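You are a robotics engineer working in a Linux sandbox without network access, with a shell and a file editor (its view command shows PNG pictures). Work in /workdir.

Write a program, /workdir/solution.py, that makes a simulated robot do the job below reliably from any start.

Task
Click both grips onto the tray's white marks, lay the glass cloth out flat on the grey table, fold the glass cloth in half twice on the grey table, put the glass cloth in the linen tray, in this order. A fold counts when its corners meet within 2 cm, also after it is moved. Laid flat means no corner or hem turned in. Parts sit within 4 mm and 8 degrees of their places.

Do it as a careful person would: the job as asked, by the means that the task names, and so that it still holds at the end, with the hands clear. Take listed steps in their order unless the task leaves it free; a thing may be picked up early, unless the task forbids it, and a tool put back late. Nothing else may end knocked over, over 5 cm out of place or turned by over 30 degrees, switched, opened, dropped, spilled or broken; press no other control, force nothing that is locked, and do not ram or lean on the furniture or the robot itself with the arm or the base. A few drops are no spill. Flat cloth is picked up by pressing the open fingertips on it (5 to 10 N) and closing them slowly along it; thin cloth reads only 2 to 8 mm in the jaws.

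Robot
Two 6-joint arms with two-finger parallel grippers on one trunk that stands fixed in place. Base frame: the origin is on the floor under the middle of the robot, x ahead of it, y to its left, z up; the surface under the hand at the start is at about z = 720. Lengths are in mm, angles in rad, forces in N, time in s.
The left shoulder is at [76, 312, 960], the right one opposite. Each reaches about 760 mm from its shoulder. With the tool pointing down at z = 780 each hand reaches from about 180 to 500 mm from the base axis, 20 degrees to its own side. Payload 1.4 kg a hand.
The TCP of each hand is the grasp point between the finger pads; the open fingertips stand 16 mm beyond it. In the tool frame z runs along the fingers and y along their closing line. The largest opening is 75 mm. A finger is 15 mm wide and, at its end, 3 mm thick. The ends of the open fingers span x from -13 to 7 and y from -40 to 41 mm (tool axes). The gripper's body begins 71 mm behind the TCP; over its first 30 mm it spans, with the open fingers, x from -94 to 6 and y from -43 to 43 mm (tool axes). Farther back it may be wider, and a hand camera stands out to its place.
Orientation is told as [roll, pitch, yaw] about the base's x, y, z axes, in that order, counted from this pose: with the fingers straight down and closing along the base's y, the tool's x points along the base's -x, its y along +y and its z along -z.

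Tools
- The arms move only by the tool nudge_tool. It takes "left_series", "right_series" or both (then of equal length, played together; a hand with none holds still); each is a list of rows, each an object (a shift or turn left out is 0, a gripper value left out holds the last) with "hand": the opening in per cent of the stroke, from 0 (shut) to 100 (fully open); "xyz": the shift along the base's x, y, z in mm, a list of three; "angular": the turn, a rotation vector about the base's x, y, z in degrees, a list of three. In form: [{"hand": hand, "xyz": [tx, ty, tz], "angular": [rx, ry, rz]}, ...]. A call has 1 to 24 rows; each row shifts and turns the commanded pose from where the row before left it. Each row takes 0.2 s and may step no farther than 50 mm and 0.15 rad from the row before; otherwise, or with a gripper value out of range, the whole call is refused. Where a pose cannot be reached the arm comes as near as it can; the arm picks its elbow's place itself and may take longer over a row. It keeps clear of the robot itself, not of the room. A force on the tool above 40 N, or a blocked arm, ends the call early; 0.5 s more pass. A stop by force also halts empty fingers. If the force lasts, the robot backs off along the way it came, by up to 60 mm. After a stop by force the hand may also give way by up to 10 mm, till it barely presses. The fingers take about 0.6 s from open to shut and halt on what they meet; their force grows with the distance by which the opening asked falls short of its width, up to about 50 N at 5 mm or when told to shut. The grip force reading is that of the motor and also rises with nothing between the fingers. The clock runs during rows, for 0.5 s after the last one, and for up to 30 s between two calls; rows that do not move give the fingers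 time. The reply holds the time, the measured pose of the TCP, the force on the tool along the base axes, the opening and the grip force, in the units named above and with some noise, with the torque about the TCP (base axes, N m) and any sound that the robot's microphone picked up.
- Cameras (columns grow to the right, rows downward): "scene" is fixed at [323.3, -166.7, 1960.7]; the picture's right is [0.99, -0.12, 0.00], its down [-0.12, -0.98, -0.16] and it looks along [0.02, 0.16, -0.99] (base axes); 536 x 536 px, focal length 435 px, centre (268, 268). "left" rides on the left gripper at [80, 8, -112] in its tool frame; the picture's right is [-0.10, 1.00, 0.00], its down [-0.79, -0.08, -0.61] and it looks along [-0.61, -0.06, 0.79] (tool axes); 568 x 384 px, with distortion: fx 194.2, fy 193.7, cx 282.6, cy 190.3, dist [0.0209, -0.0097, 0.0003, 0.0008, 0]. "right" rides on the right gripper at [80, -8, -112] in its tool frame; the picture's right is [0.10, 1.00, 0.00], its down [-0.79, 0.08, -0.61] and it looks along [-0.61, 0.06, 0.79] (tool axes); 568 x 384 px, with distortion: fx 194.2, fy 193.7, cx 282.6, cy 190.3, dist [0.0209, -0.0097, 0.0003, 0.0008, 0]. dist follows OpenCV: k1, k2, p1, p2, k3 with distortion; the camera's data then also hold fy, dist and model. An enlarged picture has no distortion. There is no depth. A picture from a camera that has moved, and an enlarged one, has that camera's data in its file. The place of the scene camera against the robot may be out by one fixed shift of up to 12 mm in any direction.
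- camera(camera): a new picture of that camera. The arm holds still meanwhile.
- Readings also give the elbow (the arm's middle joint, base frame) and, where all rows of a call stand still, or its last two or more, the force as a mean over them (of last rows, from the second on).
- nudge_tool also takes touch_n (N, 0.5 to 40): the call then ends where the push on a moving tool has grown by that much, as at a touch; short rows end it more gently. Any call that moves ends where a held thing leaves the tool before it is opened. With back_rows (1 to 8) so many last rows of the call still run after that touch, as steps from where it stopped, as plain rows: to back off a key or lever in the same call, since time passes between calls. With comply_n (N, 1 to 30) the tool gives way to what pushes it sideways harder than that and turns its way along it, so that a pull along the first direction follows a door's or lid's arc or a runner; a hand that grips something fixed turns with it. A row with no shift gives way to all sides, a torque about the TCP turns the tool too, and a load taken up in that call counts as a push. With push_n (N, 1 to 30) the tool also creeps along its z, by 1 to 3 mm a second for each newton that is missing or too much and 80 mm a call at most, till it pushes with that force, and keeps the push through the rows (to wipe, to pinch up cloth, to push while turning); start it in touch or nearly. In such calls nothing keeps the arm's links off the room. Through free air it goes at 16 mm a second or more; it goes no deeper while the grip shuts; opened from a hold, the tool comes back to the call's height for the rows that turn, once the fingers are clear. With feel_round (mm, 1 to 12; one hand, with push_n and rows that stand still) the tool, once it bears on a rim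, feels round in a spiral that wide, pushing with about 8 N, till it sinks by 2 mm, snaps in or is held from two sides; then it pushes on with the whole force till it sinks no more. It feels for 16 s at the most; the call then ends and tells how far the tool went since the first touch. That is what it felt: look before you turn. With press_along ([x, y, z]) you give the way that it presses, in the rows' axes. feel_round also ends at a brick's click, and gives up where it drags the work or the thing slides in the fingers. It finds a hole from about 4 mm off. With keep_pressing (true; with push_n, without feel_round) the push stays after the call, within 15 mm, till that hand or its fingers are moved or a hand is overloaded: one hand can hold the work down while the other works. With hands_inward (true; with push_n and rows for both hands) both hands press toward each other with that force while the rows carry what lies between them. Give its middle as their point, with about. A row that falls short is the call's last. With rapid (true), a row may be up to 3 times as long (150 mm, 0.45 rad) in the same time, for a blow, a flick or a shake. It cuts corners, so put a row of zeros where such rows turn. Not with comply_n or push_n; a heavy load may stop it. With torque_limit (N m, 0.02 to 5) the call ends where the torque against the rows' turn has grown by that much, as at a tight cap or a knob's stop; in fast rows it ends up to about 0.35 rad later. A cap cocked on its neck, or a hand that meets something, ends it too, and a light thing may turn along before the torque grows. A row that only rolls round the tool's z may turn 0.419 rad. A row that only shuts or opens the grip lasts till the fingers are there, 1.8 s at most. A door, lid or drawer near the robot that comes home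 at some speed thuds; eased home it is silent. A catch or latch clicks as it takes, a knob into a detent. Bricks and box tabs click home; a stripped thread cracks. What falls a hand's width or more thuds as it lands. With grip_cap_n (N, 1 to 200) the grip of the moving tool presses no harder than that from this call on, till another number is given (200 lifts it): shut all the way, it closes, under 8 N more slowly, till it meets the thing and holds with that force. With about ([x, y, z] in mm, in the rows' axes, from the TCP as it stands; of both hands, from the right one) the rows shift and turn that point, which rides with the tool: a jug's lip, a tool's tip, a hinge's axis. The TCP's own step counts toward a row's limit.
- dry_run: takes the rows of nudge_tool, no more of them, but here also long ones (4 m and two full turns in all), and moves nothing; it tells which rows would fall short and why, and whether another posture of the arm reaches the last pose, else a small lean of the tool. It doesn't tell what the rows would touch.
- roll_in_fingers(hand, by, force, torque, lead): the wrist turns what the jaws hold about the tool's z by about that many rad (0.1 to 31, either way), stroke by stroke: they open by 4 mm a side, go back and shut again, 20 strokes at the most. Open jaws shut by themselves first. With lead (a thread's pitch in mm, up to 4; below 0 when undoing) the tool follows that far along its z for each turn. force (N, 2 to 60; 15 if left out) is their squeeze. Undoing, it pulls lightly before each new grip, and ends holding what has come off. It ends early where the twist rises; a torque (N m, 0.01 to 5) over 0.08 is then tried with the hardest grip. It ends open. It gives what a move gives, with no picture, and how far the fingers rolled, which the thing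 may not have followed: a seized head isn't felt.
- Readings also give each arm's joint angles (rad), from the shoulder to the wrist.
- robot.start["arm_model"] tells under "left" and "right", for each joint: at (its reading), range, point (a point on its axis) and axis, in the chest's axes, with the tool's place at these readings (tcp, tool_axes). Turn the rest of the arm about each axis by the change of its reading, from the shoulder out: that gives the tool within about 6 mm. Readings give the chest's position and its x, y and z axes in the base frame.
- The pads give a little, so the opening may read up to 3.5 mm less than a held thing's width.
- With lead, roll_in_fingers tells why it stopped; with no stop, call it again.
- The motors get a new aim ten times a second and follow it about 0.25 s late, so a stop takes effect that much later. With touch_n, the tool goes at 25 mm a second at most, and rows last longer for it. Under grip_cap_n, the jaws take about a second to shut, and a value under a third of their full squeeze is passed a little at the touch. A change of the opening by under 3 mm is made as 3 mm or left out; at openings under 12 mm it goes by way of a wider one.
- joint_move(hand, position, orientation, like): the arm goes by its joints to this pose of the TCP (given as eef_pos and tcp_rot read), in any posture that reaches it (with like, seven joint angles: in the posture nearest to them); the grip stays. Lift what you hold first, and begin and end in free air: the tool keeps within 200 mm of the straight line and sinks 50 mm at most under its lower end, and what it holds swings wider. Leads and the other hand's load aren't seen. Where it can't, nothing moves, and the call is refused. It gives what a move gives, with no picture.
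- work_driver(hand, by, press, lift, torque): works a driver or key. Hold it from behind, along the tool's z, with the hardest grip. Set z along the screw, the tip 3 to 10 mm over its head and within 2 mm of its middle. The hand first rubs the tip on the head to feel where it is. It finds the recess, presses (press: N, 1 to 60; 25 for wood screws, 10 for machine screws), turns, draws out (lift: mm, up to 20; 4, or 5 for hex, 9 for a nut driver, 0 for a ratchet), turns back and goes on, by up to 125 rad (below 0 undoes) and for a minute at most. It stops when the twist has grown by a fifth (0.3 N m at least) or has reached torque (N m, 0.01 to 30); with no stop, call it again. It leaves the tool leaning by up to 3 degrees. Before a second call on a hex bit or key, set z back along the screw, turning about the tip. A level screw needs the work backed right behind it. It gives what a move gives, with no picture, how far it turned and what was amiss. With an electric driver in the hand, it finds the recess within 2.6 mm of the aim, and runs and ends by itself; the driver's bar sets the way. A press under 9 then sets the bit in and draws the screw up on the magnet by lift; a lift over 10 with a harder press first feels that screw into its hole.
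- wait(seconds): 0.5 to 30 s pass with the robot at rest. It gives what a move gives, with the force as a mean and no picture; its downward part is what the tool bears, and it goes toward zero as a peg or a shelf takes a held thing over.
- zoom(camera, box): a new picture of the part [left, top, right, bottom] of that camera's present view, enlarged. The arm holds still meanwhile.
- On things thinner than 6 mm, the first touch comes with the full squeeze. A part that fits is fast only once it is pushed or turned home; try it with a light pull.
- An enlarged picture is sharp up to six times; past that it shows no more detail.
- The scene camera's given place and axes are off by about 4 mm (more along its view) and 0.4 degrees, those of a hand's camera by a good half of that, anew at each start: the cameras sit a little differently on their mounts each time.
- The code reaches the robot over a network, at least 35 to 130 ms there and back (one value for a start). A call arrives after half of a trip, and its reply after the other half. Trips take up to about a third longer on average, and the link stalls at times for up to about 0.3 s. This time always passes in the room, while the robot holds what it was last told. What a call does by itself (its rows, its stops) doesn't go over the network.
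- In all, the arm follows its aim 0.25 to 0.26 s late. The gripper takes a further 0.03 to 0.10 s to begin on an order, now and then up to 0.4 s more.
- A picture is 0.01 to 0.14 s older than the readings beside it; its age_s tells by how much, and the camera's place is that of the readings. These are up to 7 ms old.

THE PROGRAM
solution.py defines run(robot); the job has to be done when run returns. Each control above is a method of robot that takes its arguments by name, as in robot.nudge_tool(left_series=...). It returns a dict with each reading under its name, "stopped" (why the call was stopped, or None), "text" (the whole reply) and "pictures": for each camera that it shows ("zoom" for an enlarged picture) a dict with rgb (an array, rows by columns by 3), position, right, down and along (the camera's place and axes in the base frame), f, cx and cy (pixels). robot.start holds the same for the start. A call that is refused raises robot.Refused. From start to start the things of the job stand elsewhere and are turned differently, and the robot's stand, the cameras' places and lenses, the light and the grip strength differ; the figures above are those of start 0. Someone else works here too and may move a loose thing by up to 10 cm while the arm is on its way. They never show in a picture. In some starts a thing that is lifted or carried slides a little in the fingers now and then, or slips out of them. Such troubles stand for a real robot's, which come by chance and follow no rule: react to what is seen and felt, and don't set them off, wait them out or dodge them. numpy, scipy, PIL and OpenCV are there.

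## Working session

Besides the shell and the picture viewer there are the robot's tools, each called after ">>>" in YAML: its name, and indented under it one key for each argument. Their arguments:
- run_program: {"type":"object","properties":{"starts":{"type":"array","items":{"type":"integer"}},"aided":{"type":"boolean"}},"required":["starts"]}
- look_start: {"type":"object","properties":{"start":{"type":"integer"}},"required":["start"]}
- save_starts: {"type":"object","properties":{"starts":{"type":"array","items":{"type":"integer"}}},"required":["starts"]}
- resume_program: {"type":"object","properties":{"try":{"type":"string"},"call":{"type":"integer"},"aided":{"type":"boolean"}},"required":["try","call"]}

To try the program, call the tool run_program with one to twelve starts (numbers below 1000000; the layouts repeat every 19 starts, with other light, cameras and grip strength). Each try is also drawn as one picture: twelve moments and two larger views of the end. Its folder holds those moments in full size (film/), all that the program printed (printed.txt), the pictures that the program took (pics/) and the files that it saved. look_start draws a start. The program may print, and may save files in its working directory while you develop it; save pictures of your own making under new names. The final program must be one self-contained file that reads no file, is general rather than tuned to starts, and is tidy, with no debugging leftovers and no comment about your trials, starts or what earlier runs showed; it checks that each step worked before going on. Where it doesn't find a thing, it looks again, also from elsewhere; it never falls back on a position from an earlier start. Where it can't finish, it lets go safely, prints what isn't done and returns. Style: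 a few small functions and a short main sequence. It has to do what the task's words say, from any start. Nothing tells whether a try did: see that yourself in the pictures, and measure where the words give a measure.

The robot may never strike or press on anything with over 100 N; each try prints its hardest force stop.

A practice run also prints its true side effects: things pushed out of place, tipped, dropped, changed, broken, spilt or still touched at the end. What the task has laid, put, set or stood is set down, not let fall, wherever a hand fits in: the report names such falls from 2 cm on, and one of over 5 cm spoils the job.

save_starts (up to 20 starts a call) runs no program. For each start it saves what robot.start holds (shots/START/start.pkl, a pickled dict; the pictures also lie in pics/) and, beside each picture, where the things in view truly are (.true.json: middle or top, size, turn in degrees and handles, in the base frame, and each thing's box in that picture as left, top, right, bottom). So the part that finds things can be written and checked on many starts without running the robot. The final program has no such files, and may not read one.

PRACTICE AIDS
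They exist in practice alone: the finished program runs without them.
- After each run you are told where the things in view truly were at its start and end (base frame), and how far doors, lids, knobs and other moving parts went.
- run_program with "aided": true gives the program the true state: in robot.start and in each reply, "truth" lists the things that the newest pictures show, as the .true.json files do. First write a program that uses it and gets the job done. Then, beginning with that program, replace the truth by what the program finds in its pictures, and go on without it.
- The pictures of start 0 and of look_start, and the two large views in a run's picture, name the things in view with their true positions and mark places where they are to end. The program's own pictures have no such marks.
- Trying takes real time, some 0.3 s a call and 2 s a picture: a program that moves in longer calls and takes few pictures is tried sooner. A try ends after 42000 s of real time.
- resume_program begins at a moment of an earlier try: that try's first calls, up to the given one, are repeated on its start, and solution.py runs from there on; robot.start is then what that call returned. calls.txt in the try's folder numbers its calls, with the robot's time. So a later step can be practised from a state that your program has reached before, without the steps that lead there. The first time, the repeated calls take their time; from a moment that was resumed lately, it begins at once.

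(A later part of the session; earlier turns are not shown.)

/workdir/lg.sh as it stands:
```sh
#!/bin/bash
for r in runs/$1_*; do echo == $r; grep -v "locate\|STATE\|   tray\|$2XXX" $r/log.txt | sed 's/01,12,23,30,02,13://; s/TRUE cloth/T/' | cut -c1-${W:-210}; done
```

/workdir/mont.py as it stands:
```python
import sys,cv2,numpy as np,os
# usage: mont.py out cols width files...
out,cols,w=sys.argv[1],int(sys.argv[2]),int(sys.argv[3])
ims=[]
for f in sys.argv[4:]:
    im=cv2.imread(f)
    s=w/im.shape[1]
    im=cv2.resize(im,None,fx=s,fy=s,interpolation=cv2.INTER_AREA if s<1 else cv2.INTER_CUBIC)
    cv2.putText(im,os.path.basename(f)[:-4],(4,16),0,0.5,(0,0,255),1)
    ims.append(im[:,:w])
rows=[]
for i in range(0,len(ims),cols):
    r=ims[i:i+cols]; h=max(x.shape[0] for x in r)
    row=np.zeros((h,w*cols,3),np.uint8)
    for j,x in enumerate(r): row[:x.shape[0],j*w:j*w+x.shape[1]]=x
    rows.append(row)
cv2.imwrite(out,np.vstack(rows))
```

View /workdir/m.png

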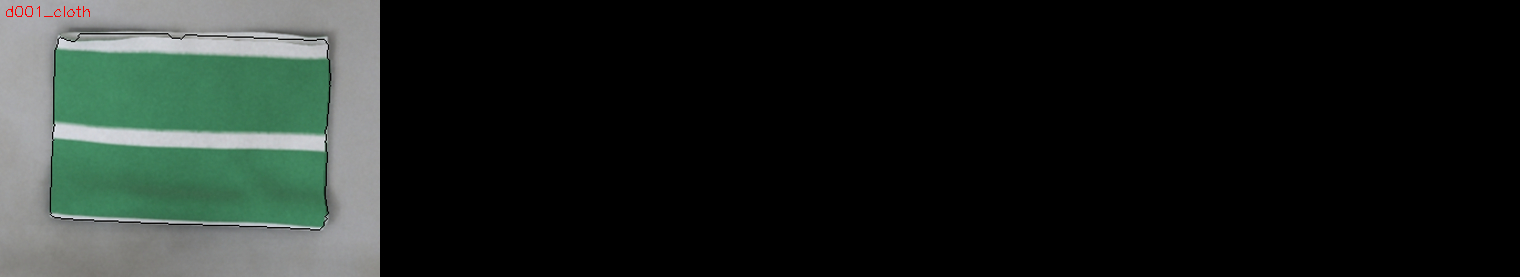

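```bash
cd /workdir && ls && ls src dev && wc -l src/* && cat b.sh x2.sh sh.sh v.sh
```

```text
__pycache__
b.sh
dev
gl.sh
kin_test.py
lg.sh
m.png
m1.png
mk.sh
mont.py
pics
runs
sh.sh
shots
solution.py
src
start0
v.sh
x2.sh
dev:
_v.py
act.py
c1.py
c2.py
c3.py
c4.py
c5.py
c6.py
c7.py
e1.py
e2.py
e3.py
e4.py
e5.py
e6.py
f1.py
fitcal.py
fitcal2.py
g1.py
g2.py
k1.py
k2.py
k3.py
k4.py
k5.py
k6.py
kin.py
lib.py
p1.py
p2.py
p3.py
s1.py
s2.py
s3.py
s4.py
t1.py
t2.py
t3.py
v1.py
v2.py
vis.py
x1.py
x2.py
x3.py
x4.py
x5.py
y1.py
y2.py
y3.py
y4.py
y5.py
y6.py
y7.py
y8.py

src:
0_dev.py
1_core.py
2_vision.py
3_tray.py
4_see.py
5_cloth.py
   58 src/0_dev.py
  307 src/1_core.py
  124 src/2_vision.py
  245 src/3_tray.py
  134 src/4_see.py
  204 src/5_cloth.py
 1072 total
#!/bin/bash
./mk.sh src/1_core.py src/0_dev.py src/2_vision.py src/3_tray.py src/4_see.py src/5_cloth.py "$@"
#!/bin/bash
S=$(grep STATE runs/$1/log.txt | tail -1 | sed 's/.*\[/[/; s/\].*/]/')
(cat dev/$2.py; echo "STATE = $S"; echo "TESTS = $3") > dev/_v.py; ./b.sh dev/_v.py | head -1
#!/bin/bash
R=$(ls runs | tail -1 | cut -c1-3); ./lg.sh $R "holding\|corners\|$3"; python3 mont.py m.png ${1:-5} ${2:-320} $(ls runs/${R}_*/d*peek.png 2>/dev/null) $(ls runs/${R}_*/d*cloth.png | tail -1)
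#!/bin/bash
sed "s/ARGS/$2/" dev/$1.py > dev/_v.py; ./b.sh dev/_v.py | head -1
```

```bash
cd /workdir && cat src/1_core.py src/0_dev.py
```

```text
"""Click two grips onto a tray, spread a glass cloth, fold it twice and lay it in the tray.

All places are in the frame of the scene camera's picture. The hand cameras are matched against what
that picture shows, and a running estimate of the arms' joint errors turns such places into commands.
"""
import copy
from collections import namedtuple
from contextlib import suppress
from itertools import product

import cv2
import numpy as np
from scipy import ndimage
from scipy.spatial import cKDTree
from scipy.spatial.transform import Rotation

np.set_printoptions(precision=1, suppress=True, linewidth=170)  # DEV
HANDS = ("left", "right")
UP = np.array([0.0, 0.0, 1.0])
TOOL_DOWN = np.diag([-1.0, 1.0, -1.0])
TABLE = 720.0
TIP = 16.5  # from the TCP down to where the fingertips touch
STROKE = 75.0
TRUNK = 238.0  # how far ahead an upright wrist has to stay to clear the robot
JOINT_STIFFNESS = np.array([70.0, 70.0, 70.0, 8.7, 8.7, 8.7])  # N m per rad

Pose = namedtuple("Pose", "pos rot")
norm = np.linalg.norm


class Trouble(Exception):
    """A step did not go as planned."""


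# ---------------------------------------------------------------- geometry

def unit(vector):
    return np.asarray(vector, float) / (norm(vector) + 1e-12)


def turn(rotation_vector):
    return cv2.Rodrigues(np.asarray(rotation_vector, float))[0]


def turn_between(start, end):
    return Rotation.from_matrix(end @ start.T).as_rotvec()


def heading(degrees):
    return np.array([np.cos(np.radians(degrees)), np.sin(np.radians(degrees)), 0.0])


def bearing(vector):
    return np.degrees(np.arctan2(vector[1], vector[0]))


def wrap(degrees, period=360.0):
    return (degrees + period / 2) % period - period / 2


def at(place, z):
    return np.array([place[0], place[1], z], float)


def raised(pose, height):
    return Pose(pose.pos + height * UP, pose.rot)


def facing(degrees, lean=0.0):
    """The tool with its camera behind it and its fingers leaning toward a bearing; it closes across that."""
    return turn(np.radians(degrees) * UP) @ turn([0.0, -np.radians(lean), 0.0]) @ TOOL_DOWN


# ---------------------------------------------------------------- the robot

class Arm:
    """Kinematics of one arm."""

    def __init__(self, model, chest):
        self.real = [i for i, axis in enumerate(model["axis"]) if norm(axis) > 0.5]
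        self.home = np.array(model["at"])[self.real]
        self.low, self.high = np.array(model["range"])[self.real].T
        self.points = np.array(model["point"])[self.real] + chest
        self.axes = np.array([unit(model["axis"][i]) for i in self.real])
        self.tool = Pose(np.array(model["tcp"]) + chest, np.array(model["tool_axes"]).T)

    def forward(self, joints):
        """The tool's pose, and its shift and turn per rad of each joint."""
        rot, shift, points, axes = np.eye(3), np.zeros(3), [], []
        for axis, point, angle in zip(self.axes, self.points, joints - self.home):
            points.append(rot @ point + shift)
            axes.append(rot @ axis)
            step = turn(axis * angle)
            shift, rot = shift + rot @ (point - step @ point), rot @ step
        pose = Pose(rot @ self.tool.pos + shift, rot @ self.tool.rot)
        return pose, np.vstack([np.cross(axes, pose.pos - np.array(points)).T, np.array(axes).T])

    def solve(self, pose, margin=0.0):
        """The joint angles that come nearest to a pose, and whether they reach it."""
        low, high = self.low + margin * np.array([1, 1, 5, 1, 1, 1]), self.high - margin
        scale = np.repeat([1.0, 200.0], 3)
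        joints = self.home.copy()
        for _ in range(25):
            now, slopes = self.forward(joints)
            miss, slopes = scale * np.r_[pose.pos - now.pos, turn_between(now.rot, pose.rot)], scale[:, None] * slopes
            if norm(miss) < 0.3:
                return joints, True
            step = np.linalg.solve(slopes.T @ slopes + 30 * np.eye(6), slopes.T @ miss)
            joints = np.clip(joints + step * min(1.0, 0.5 / np.abs(step).max()), low, high)
        return joints, False


class Calibration:
    """A Kalman filter for both arms' joint errors and the scene camera's shift."""

    FIRST = np.radians([0.7, 0.7, 1.0, 2.5, 2.0, 2.5])
    DRIFT = np.radians([0.25, 0.25, 0.35, 0.9, 0.6, 0.6])

    def __init__(self):
        self.state = np.zeros(15)
        self.spread = np.diag(np.r_[self.FIRST, self.FIRST, 9.0, 9.0, 1.5] ** 2)
        self.posture = {}

    @staticmethod
    def effect(hand, slopes):
        blocks = [slopes * (hand == other) for other in HANDS]
        return np.hstack(blocks + [np.eye(6, 3)])

    def error(self, hand, slopes):
        return self.effect(hand, slopes) @ self.state

    def doubt(self, hand, joints, slopes):
        """The covariance of the error at a new posture."""
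        share = min(1.0, 0.1 + norm(joints - self.posture.get(hand, joints)))
        self.posture[hand] = joints
        own = np.arange(6) + 6 * HANDS.index(hand)
        self.spread[own, own] += share * self.DRIFT ** 2
        effect = self.effect(hand, slopes)
        return effect @ self.spread @ effect.T

    def learn(self, hand, slopes, change, before, after):
        gain = self.spread @ self.effect(hand, slopes).T @ np.linalg.inv(before)
        self.state += gain @ change
        self.spread -= gain @ (before - after) @ gain.T


class Rig:
    """The robot with its commanded poses, its latest readings and its calibration."""

    def __init__(self, robot):
        self.robot, self.now = robot, robot.start
        if "left_eef_pos" not in self.now:  # DEV
            self.now = robot.wait(seconds=0.5)  # DEV
        if "scene" not in robot.start["pictures"]:  # DEV
            robot.start["pictures"]["scene"] = robot.camera(camera="scene")["pictures"]["scene"]  # DEV
        self.scene = View(robot.start["pictures"]["scene"])
        self.arms = {h: Arm(robot.start["arm_model"][h], np.array(self.now["chest position"])) for h in HANDS}
        self.aim = {h: self.read(h) for h in HANDS}
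        self.trim = {h: np.zeros(6) for h in HANDS}  # what the joints' sag and friction take from a command just now
        self.jolted = set()  # hands whose command is not known well since a stop
        self.clicks = 0
        self.calibration = Calibration()

    def read(self, hand):
        rot = Rotation.from_euler("xyz", self.now[hand + "_tcp_rot"]).as_matrix() @ TOOL_DOWN
        return Pose(np.array(self.now[hand + "_eef_pos"]), rot)

    def joints(self, hand):
        return np.array(self.now[hand + "_joint angles"])[self.arms[hand].real]

    def width(self, hand):
        return self.now[hand + "_grip_width"]

    def error(self, hand, joints):
        return self.calibration.error(hand, self.arms[hand].forward(joints)[1])

    def pose(self, hand):
        """Where the tool truly is, as far as is known."""
        read, error = self.read(hand), self.error(hand, self.joints(hand))
        return Pose(read.pos + error[:3], turn(error[3:]) @ read.rot)

    def command(self, hand, pose, load=(0.0, 0.0, 0.0)):
        """The command that brings the tool truly to a pose, also where a load (N) acts on its fingertips."""
        arm = self.arms[hand]
        slopes = arm.forward(arm.solve(pose)[0])[1]
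        torques = slopes.T @ np.r_[load, np.cross(-TIP * UP, load)] / 1000
        change = self.trim[hand] - self.calibration.error(hand, slopes) - slopes @ (torques / JOINT_STIFFNESS)
        return Pose(pose.pos + change[:3], turn(change[3:]) @ pose.rot)

    def reaches(self, hand, pose, load=(0.0, 0.0, 0.0)):
        goal = self.command(hand, pose, load)
        overhang = 42 * max(0.0, -goal.rot[0, 0]) + 105 * min(goal.rot[0, 2], 0.55)
        return goal.pos[0] - overhang > TRUNK and self.arms[hand].solve(goal, 0.08)[1]

    def play(self, rows, **options):
        """Send rows; a stop, a slip or a row that falls short is trouble."""
        for first in range(0, len(next(iter(rows.values()))), 24):
            self.now = self.robot.nudge_tool(**{h + "_series": r[first:first + 24] for h, r in rows.items()}, **options)
            notes(self.now)  # DEV
            self.clicks += any(line.startswith("heard") and ("snap" in line or "click" in line) for line in self.now["text"].splitlines())
            if self.now["stopped"] or "out of reach" in self.now["text"]:
                self.aim.update({h: self.read(h) for h in rows})
                self.jolted.update(rows)
                raise Trouble(self.now["stopped"] or "a place is out of reach")

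    def steer(self, paths, step=30.0, **options):
        """Play paths of commanded poses, at most step mm a row."""
        rows = {h: [] for h in paths}
        for goals in zip(*paths.values()):
            legs = {h: (goal.pos - self.aim[h].pos, turn_between(self.aim[h].rot, goal.rot)) for h, goal in zip(paths, goals)}
            count = int(max(max(norm(shift) / step, norm(spin) / min(0.14, 0.006 * step)) for shift, spin in legs.values())) + 1
            for hand, (shift, spin) in legs.items():
                rows[hand] += [{"xyz": (shift / count).tolist(), "angular": np.degrees(spin / count).tolist()}] * count
            self.aim.update(zip(paths, goals))
        self.play(rows, **options)

    def move(self, paths, step=30.0, load=(0.0, 0.0, 0.0), **options):
        """Move hands together through true poses: one pose or a list of them for each."""
        paths = {h: [path] if isinstance(path, Pose) else path for h, path in paths.items()}
        self.steer({h: [self.command(h, pose, load) for pose in path] for h, path in paths.items()}, step, **options)

    def travel(self, goals):
        """Move hands through free air the way that their joints turn, rising or sinking evenly."""
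        paths = {}
        for hand, goal in goals.items():
            arm, start = self.arms[hand], self.pose(hand)
            self.trim[hand] = np.zeros(6)
            if hand in self.jolted:
                self.jolted.remove(hand)
                self.aim[hand] = self.read(hand)
            first, last = arm.solve(start)[0], arm.solve(goal)[0]
            between = {share: arm.forward(first + share * (last - first))[0] for share in (0.25, 0.5, 0.75)}
            paths[hand] = [Pose(at(pose.pos, start.pos[2] + share * (goal.pos - start.pos)[2]), pose.rot) for share, pose in between.items()] + [goal]
        self.move(paths, step=48)

    def settle(self, goals, within=1.0, tries=4):
        """Go to poses in free air and work off what the soft joints fall short of them."""
        self.move(goals, step=15)
        for _ in range(tries):
            misses = {h: np.r_[goal.pos - self.pose(h).pos, turn_between(self.pose(h).rot, goal.rot)] for h, goal in goals.items()}
            if all(norm(miss[:3]) < within and norm(miss[3:]) < 0.009 * within for miss in misses.values()):
                return
            for hand, miss in misses.items():
                self.trim[hand] += 0.9 * miss
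            self.move(goals)

    def press(self, goals, force):
        """Bear down on what the tools rest on at these poses, without skidding."""
        self.move(goals, step=7, load=force * UP)

    def unload(self, hands):
        """Take the push off the tools, so that they cannot spring forward."""
        with suppress(Trouble):
            self.steer({h: [raised(self.read(h), 2)] for h in hands}, step=20)

    def jaws(self, hands, *openings, **options):
        self.play({h: [{"hand": 100 * mm / STROKE} for mm in openings] for h in hands}, **options)

    def look(self, centre, half):
        """An enlarged scene picture of a square on the table."""
        corners = self.scene.pixels([at(centre, TABLE) + 1.2 * half * heading(angle) for angle in range(0, 360, 30)])
        size = self.scene.image.shape[0]
        span = int(min(np.ptp(corners, axis=0).max(), size))
        left, top = np.clip(corners.mean(0) - span / 2, 0, size - span).astype(int).tolist()
        reply = self.robot.zoom(camera="scene", box=[left, top, left + span, top + span])
        self.truth = reply.get("truth")  # DEV
        return View(reply["pictures"]["zoom"])

    def glance(self, hand):
        """A picture of a hand's camera, placed where that camera truly is."""
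        reply = self.robot.camera(camera=hand)
        self.truth = reply.get("truth")  # DEV
        return View(reply["pictures"][hand]).moved(self.read(hand).pos, self.error(hand, self.joints(hand)))

    def locate(self, hand, outline, colour, blur=1.0):
        """Correct the calibration by matching a hand's picture to a known outline; gives the corrected picture."""
        view, pose, joints = self.glance(hand), self.pose(hand), self.joints(hand)
        places, normals = borders(colour(view.image))
        clear = clear_of_fingers(view, pose, self.width(hand), places)
        slopes = self.arms[hand].forward(joints)[1]
        before = self.calibration.doubt(hand, joints, slopes)
        points, tangents = outline(view)
        change, after, fitted = align(places[clear], normals[clear], lambda change: drawn(view.moved(pose.pos, change), points, tangents), before, blur)
        show_fit(self, hand, view.moved(pose.pos, change), points, change, after, fitted, clear.sum(), before)  # DEV
        if fitted < 60 or change @ np.linalg.solve(before, change) > 45:
            raise Trouble("the hand camera does not see things where they were")
        self.calibration.learn(hand, slopes, change, before, after)
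        return view.moved(pose.pos, change)



PARKED = {"left": Pose(np.array([170.0, 520.0, 960.0]), facing(30)), "right": Pose(np.array([130.0, -80.0, 1010.0]), facing(75, 25))}


def park(rig, hands=HANDS):
    """Take hands up and out of the scene camera's way."""
    poses = {h: rig.pose(h) for h in hands}
    with suppress(Trouble):
        rig.move({h: Pose(at(pose.pos, max(pose.pos[2], 830)), pose.rot) for h, pose in poses.items()}, step=40)
    rig.travel({h: PARKED[h] for h in hands})


def let_go(rig, hands):
    rig.unload(hands)
    with suppress(Trouble):
        rig.jaws(hands, max(34, *(rig.width(h) for h in hands)))
    park(rig, hands)

# DEV-BEGIN
import pickle, time, builtins
LOG = open("log.txt", "a", buffering=1) if __name__ != "__main__" else None
def print(*a, **k):
    builtins.print(*a, **k, file=LOG)
def notes(reply):
    extra = [l for l in reply["text"].split("\n") if not l.startswith(("t:", "left_", "right_", "chest", "left joints allow", "right joints allow", "stops so far"))]
    if extra: print("   note:", reply["t"], [e[:150] for e in extra])

COUNT = [0]
def save(name, image):
    COUNT[0] += 1
    cv2.imwrite(f"d{COUNT[0]:03d}_{name}.png", np.clip(image[:, :, ::-1], 0, 255).astype(np.uint8))

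def show_fit(rig, hand, view, points, change, after, fitted, seen, before):
    e = rig.error(hand, rig.joints(hand)); sd = np.sqrt(np.diag(after))
    print(f"   locate#{COUNT[0] + 1}", hand, "chg", change[:3], np.degrees(change[3:]), "err", e[:3], np.degrees(e[3:]), "sd", sd[:3], np.degrees(sd[3:]), "fit", fitted, "/", seen, "chi", round(change @ np.linalg.solve(before, change), 1))
    im = view.image.copy()
    for q in view.pixels(points)[::3]:
        if 0 <= q[0] < im.shape[1] - 1 and 0 <= q[1] < im.shape[0] - 1: im[int(q[1] + 0.5), int(q[0] + 0.5)] = (255, 0, 0)
    save("loc_" + hand, im)

def show(rig, tag, hands=HANDS):
    for h in hands:
        print(f"{tag} t={rig.now['t']} {h}", rig.pose(h).pos, "lag", rig.read(h).pos - rig.aim[h].pos, np.degrees(turn_between(rig.aim[h].rot, rig.read(h).rot)), "F", np.array(rig.now[h + "_contact_force"]), "w", rig.width(h))

def true_things(rig, name):
    return [x for x in (getattr(rig, "truth", None) or []) if x["name"] == name]

def true_corners(rig):
    for t in true_things(rig, "glass cloth"):
        c = np.array(t["own_corners"])
        print("   TRUE cloth", c.astype(int).tolist(), t["lies_open"], t["top_z"], "01,12,23,30,02,13:", np.array([norm(c[i] - c[j]) for i, j in ((0, 1), (1, 2), (2, 3), (3, 0), (0, 2), (1, 3))]), {k: v for k, v in t.items() if k not in ("name", "centre", "corners", "own_corners", "top_z", "lies_open")})
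        return c

def dump(rig):
    print("STATE", rig.now["t"], repr(dict(state=rig.calibration.state.round(5).tolist())))

def true_grips(rig, tag=""):
    trays = [t for t in true_things(rig, "linen tray") if "centre" in t]
    for g in true_things(rig, "tray grip"):
        if trays and (not tag or g["centre"][2] > 740):
            t = trays[0]; d = np.array(g["centre"]) - t["centre"]
            print("   TRUE grip", tag, "in tray", np.array([d @ heading(t["yaw"] + 90), d @ heading(t["yaw"] + 180)]), g["foot_top_z"], "yaw", wrap(g["yaw"] - t["yaw"], 180), "tilt", g["tilt"], "tray", t["centre"][:2], t["yaw"] + 90)
# DEV-END

# DEV-BEGIN
def restore(rig, state):
    rig.calibration.state = np.array(state); rig.calibration.spread *= 0.15
S17 = [-3e-05, -0.00263, 0.00853, -0.06736, -0.00308, 0.07092, -0.0169, 0.00509, -0.02083, -0.02843, 0.01307, 0.01047, -3.3957, -8.29311, -0.1647]
# DEV-END
# DEV-BEGIN
def peek(rig, hand="left"):
    v = rig.glance(hand); c = true_things(rig, "glass cloth")
    print("   peek", np.array(c[0]["own_corners"]).astype(int).tolist() if c else None)
    save("peek", v.image)
# DEV-END
```

```bash
cd /workdir && cat src/2_vision.py src/4_see.py
```

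```text
# ---------------------------------------------------------------- pictures

class View:
    """A picture, freed of distortion and colour cast, with its camera."""

    def __init__(self, picture):
        self.centre = np.array(picture["position"], float)
        self.axes = np.array([picture["right"], picture["down"], picture["along"]], float).T
        self.focal = np.array([picture["f"], picture.get("fy", picture["f"])])
        self.middle = np.array([picture["cx"], picture["cy"]]) - 0.5
        rgb = picture["rgb"]
        if "dist" in picture:
            lens = np.array([[self.focal[0], 0, self.middle[0]], [0, self.focal[1], self.middle[1]], [0, 0, 1]])
            rgb = cv2.undistort(rgb, lens, np.array(picture["dist"], float))
        image = cv2.GaussianBlur(rgb.astype(np.float32), (0, 0), 0.7)
        some = image.reshape(-1, 3)[::5]
        grey = some[(np.ptp(some, axis=1) < 0.22 * some.max(1)) & (some.max(1) > 70)]
        cast = np.median(grey / grey.mean(1, keepdims=True), axis=0) if len(grey) > 200 else np.ones(3)
        self.image = (image / cast).astype(np.float32)
        self.scored = {None: self.image}

    def moved(self, pivot, change):
        """The same picture with its camera shifted, and turned about a pivot."""
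        view, spin = copy.copy(self), turn(change[3:])
        view.centre, view.axes = pivot + change[:3] + spin @ (self.centre - pivot), spin @ self.axes
        return view

    def pixels(self, points):
        local = (np.asarray(points, float) - self.centre) @ self.axes
        return local[..., :2] / np.maximum(local[..., 2:], 1.0) * self.focal + self.middle

    def sample(self, points, score=None):
        """The picture's colours, or a score of them, at a two-dimensional array of points."""
        where = self.pixels(points).astype(np.float32)
        if score not in self.scored:
            self.scored[score] = score(self.image)
        return cv2.remap(self.scored[score], where[..., 0], where[..., 1], cv2.INTER_LINEAR)


def grid(centre, half, degrees=0.0, step=1.0):
    """Level points round a centre, out to half[0] along a bearing and half[1] across it."""
    along, across = (np.arange(-reach, reach + step / 2, step) for reach in np.broadcast_to(half, 2))
    return centre + along[:, None, None] * heading(degrees) + across[None, :, None] * heading(degrees + 90)


def greenness(image):
    return (image[..., 1] - image[..., 0]) / (image[..., 1] + image[..., 0] + 20) - 0.09


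def lightness(image):
    return image.mean(-1)


def saturation(image):
    return (image[..., 1] - image[..., 2]) / (image[..., 1] + image[..., 2] + 20)


def yellow_hue(image):
    red, green, blue = np.moveaxis(image, -1, 0)
    return np.minimum(saturation(image) - 0.07, (0.4 * (green - blue) - np.abs(red - 1.08 * green)) / (green + 20))


def tray_colour(image):
    colours = image[yellow_hue(image) > 0]
    if len(colours) < 500:
        raise Trouble("the tray is not in sight")
    return np.median(colours[colours[:, 1] > 0.75 * np.percentile(colours[:, 1], 95)], axis=0)


def yellowness(image):
    _, green, blue = tray_colour(image)
    return np.minimum(2 * yellow_hue(image), 0.4 * ((image[..., 1] - image[..., 2]) / (green - blue) - 0.4))


def darkness(image):
    return np.minimum(0.58 - image[..., 1] / tray_colour(image)[1], 0.32 - saturation(image))


def biggest(mask):
    labels, count = ndimage.label(mask)
    return labels == 1 + np.argmax(np.bincount(labels.ravel())[1:]) if count else mask


def borders(score):
    """Where a score changes sign: places as (column, row), and unit normals that point uphill."""
    inside = score > 0
    rows, cols = np.nonzero(inside & ~ndimage.binary_erosion(inside, border_value=1))
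    slopes = np.gradient(cv2.GaussianBlur(np.tanh(12 * score), (0, 0), 1.5))
    normals = np.c_[slopes[1][rows, cols], slopes[0][rows, cols]]
    normals /= norm(normals, axis=1, keepdims=True) + 1e-9
    return np.c_[cols, rows] - 0.45 * normals, normals


def clear_of_fingers(view, pose, width, places):
    """Which places of a hand's picture are neither at its margin nor at the gripper."""
    tip = view.pixels(pose.pos + TIP * pose.rot[:, 2])
    across, below = (places - tip).T
    inside = (places > 5).all(1) & (places < np.array(view.image.shape[1::-1]) - 6).all(1)
    return inside & ((below < -8) | (np.abs(across) > 0.72 * width + 20 + 1.05 * below))


def drawn(view, points, tangents):
    """An anticlockwise outline as a view shows it: places and inward normals."""
    places = view.pixels(points)
    along = view.pixels(points + tangents) - places
    return places, np.c_[along[:, 1], -along[:, 0]] / (norm(along, axis=1, keepdims=True) + 1e-9)


def align(places, normals, draw, prior, blur=1.0):
    """Fit draw(change) -> (places, normals) to seen borders: the change, its covariance, the number that fit."""
    root = np.linalg.cholesky(prior)
    guess = np.zeros(len(root))
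    for gate in (40, 28, 20, 14, 10, 7, 5, 4, 3, 2.5, 2, 2):
        model, front = draw(root @ guess)
        weight = 2.0 * gate + 4
        far, near = cKDTree(np.c_[model, weight * front]).query(np.c_[places, weight * normals])
        miss = ((places - model[near]) * front[near]).sum(1)
        trust = (far < 1.5 * gate + 4) / (1 + (2.5 * miss / gate) ** 2) ** 2 / (blur * (1.0 + gate)) ** 2
        slopes = np.array([((draw(root @ guess + 0.01 * way)[0] - model)[near] * front[near]).sum(1) * 100 for way in root.T])
        certainty = (slopes * trust) @ slopes.T + np.eye(len(root))
        guess += np.linalg.solve(certainty, (slopes * trust) @ miss - guess)
    return root @ guess, root @ np.linalg.solve(certainty, root.T), int(((np.abs(miss) < 1.5) & (far < 7)).sum())



# ---------------------------------------------------------------- seeing the cloth

CLOTH_LEVEL = TABLE + 2
LONG, SHORT = 492.0, 338.0
STRIPE, PERIOD = 14.0, 84.5  # white stripes run along the long side, the first one on its very edge

Corner = namedtuple("Corner", "score place inward hand hemmed")
Corner.__doc__ = "A corner that lies open. Looking inward along its short edge, it is on the side of that hand."


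def side_of(hand):
    return 1 if hand == "left" else -1


def box_means(image, step):
    """A function that gives, for each cell, the mean over a box at given distances (mm) from it."""
    pad = int(100 / step)
    sums = cv2.integral(np.pad(image.astype(np.float32), pad, mode="edge"))

    def mean(rows, cols):
        (top, bottom), (left, right) = (sorted(round(mm / step) + pad for mm in span) for span in (rows, cols))
        part = lambda row, col: sums[row:row + image.shape[0], col:col + image.shape[1]]
        return (part(bottom, right) - part(top, right) - part(bottom, left) + part(top, left)) / ((bottom - top) * (right - left))

    return mean


def find_corners(view, centre, half, bearings, step=2.0):
    """Corners of the cloth: a square green patch with bare table beyond it, told apart by the nearest stripe."""
    found = []
    for inward in bearings:
        points = grid(at(centre, CLOTH_LEVEL), half, inward, step)
        green, light = box_means(view.sample(points, greenness) > 0, step), box_means(view.sample(points, lightness) + 1, step)
        for hand in HANDS:
            way = -side_of(hand) * np.array([1, 1])
            square = (green((0, 12), way * (0, 44)) + green((0, 16), way * (0, 10)) - 1 - green((-10, 0), way * (0, 44))
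                      - 2 * green((-26, -10), way * (-10, 44)) - green((-10, 16), way * (-10, 0)))
            bare = np.maximum(light((-26, -18), way * (2, 42)), light((-12, -2), way * (-12, -4)))
            hem = light((-10, -4), way * (2, 42)) / bare - 1
            stripe = green((20, 58), way * (2, 30)) - green((72, 82), way * (2, 30))
            for hemmed, score in ((True, square - 5 * np.maximum(0.09 - hem, 0)), (False, square - 0.5 * (1 - stripe) - 5 * np.maximum(hem - 0.05, 0))):
                for cell in np.argwhere((score > 0.6) & (score == ndimage.maximum_filter(score, 9))):
                    place = points[tuple(cell)] - step / 2 * (heading(inward) + heading(inward + 90)) - hemmed * STRIPE * heading(inward)
                    found.append(Corner(score[tuple(cell)], place, wrap(inward), hand, hemmed))
    best = []
    for corner in sorted(found, key=lambda corner: -corner.score):
        if all(norm(corner.place - other.place) > 30 for other in best):
            best.append(corner)
    return best


class Cloth:
    """The cloth as the scene camera shows it."""

    def __init__(self, rig, centre=(480, -130), half=(330, 440)):
        points = grid(at(centre, CLOTH_LEVEL), half, step=3)
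        green = rig.look(centre, max(half)).sample(points, greenness) > 0
        green = biggest(ndimage.binary_dilation(ndimage.binary_opening(green), iterations=4)) & green
        if green.sum() < 500:
            raise Trouble("the cloth is not in sight")
        low, high = points[green].min(0), points[green].max(0)
        self.middle, self.half = (low + high) / 2, (high - low)[:2] / 2 + 45
        self.view = rig.look(self.middle, self.half.max())
        self.points = grid(self.middle, self.half)
        self.green = self.view.sample(self.points, greenness)
        self.mask = self.silhouette()
        save("cloth", (self.view.sample(self.points) * np.where(self.mask & ~ndimage.binary_erosion(self.mask), 0, 1)[..., None])[::-1, ::-1]); true_corners(rig)  # DEV

    def silhouette(self):
        """Green, and what is next to it and lighter than the table."""
        green = biggest(ndimage.binary_dilation(self.green > 0, iterations=10)) & (self.green > 0)
        gap, colours = ndimage.distance_transform_edt(~green), self.view.sample(self.points)
        light = lightness(colours)
        table = (gap > 22) & (np.ptp(colours, axis=2) < 0.15 * light) & (light > 0.6 * np.median(light[gap > 22]))
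        ground = ndimage.gaussian_filter(light * table, 20) / (ndimage.gaussian_filter(table * 1.0, 20) + 1e-6)
        mask = ndimage.binary_closing(green | (gap < 18) & (light > 1.07 * ground), iterations=3)
        return biggest(ndimage.binary_opening(ndimage.binary_fill_holes(mask), iterations=2))

    def outline(self, view):
        """The borders of the green, for a cloth that lies level."""
        places, normals = borders(self.green)
        points = self.points[0, 0] + np.c_[places[:, ::-1], np.zeros(len(places))]
        return points, np.c_[normals[:, 0], -normals[:, 1], np.zeros(len(places))]

    def corners(self):
        found = find_corners(self.view, self.middle, norm(self.half), range(0, 360, 6))
        print("   corners", [(round(float(k.score), 2), k.place[:2].astype(int).tolist(), int(k.inward), k.hand, k.hemmed) for k in found])  # DEV
        return found

    def flat_corners(self):
        """The near and the far corner on each hand's side, if the cloth lies flat and square to the robot."""
        corners = self.corners()
        near, far = corner_pair(corners, 0), corner_pair(corners, 180)
        if near and far:
            ring = np.array([near["left"].place, near["right"].place, far["left"].place, far["right"].place])
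            sides, diagonals = norm(ring - np.roll(ring, -1, 0), axis=1), norm(ring[:2] - ring[2:], axis=1)
            area = (self.green > 0).sum() / (LONG * (SHORT - 4 * STRIPE))
            print("   flat?", sides, diagonals, round(area, 3))  # DEV
            if np.abs(sides - [LONG, SHORT] * 2).max() < 22 and np.ptp(diagonals) < 35 and area > 0.93:
                return {"left": ring[[0, 3]], "right": ring[[1, 2]]}

    def middle_line(self, near, far):
        """The ends of the line that halves the stripes, judged where these lie smoothest."""
        points = grid((near + far) / 2, (SHORT / 2, LONG / 2 + 25), bearing(far - near))
        green = ndimage.binary_opening(self.view.sample(points, greenness) > 0, iterations=2)
        first, last = green.argmax(1), green.shape[1] - 1 - green[:, ::-1].argmax(1)
        rows = np.nonzero(green.sum(1) > 0.9 * LONG)[0]
        lengths = (last - first)[rows]
        fit = np.polyfit(rows, (first + last)[rows] / 2, 1, w=1 / (1 + ((np.percentile(lengths, 80) - lengths) / 4) ** 2))
        print("   lengths", lengths[::25], "middles", ((first + last)[rows] / 2 - np.polyval(fit, rows))[::25], np.polyval(fit, [0, SHORT]) - (green.shape[1] - 1) / 2)  # DEV
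        across = heading(bearing(far - near) + 90)
        return [end + (np.polyval(fit, row) - (green.shape[1] - 1) / 2) * across for end, row in ((near, 0), (far, SHORT))]

    def stripe_border(self, place, degrees):
        """Where a stripe begins, within 9 mm of a place along a bearing."""
        line = grid(place, (9, 6), degrees, 0.5)
        return line[np.argmin(np.abs(self.view.sample(line, greenness).mean(1) - 0.03))].mean(0)

    def box(self):
        """The middle, the sides (long one first) and the bearing of the smallest rectangle round the green."""
        centre, size, angle = cv2.minAreaRect(self.points[ndimage.binary_opening(self.green > 0, iterations=2)][:, :2].astype(np.float32))
        return at(centre, CLOTH_LEVEL), sorted(size)[::-1], wrap(angle + 90 * (size[0] < size[1]), 180)


def corner_pair(corners, degrees):
    """The corners of a long edge for both hands, where the cloth lies beyond that edge toward a bearing."""
    turned = [corner for corner in corners if abs(wrap(corner.inward - degrees)) < 50]
    for first in turned:
        for second in turned:
            apart = (first.place - second.place) @ heading(degrees + 90) * side_of(first.hand)
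            if first.score > 0.8 and first.hand != second.hand and first.hemmed == second.hemmed and apart > 150:
                return {first.hand: first, second.hand: second}
```

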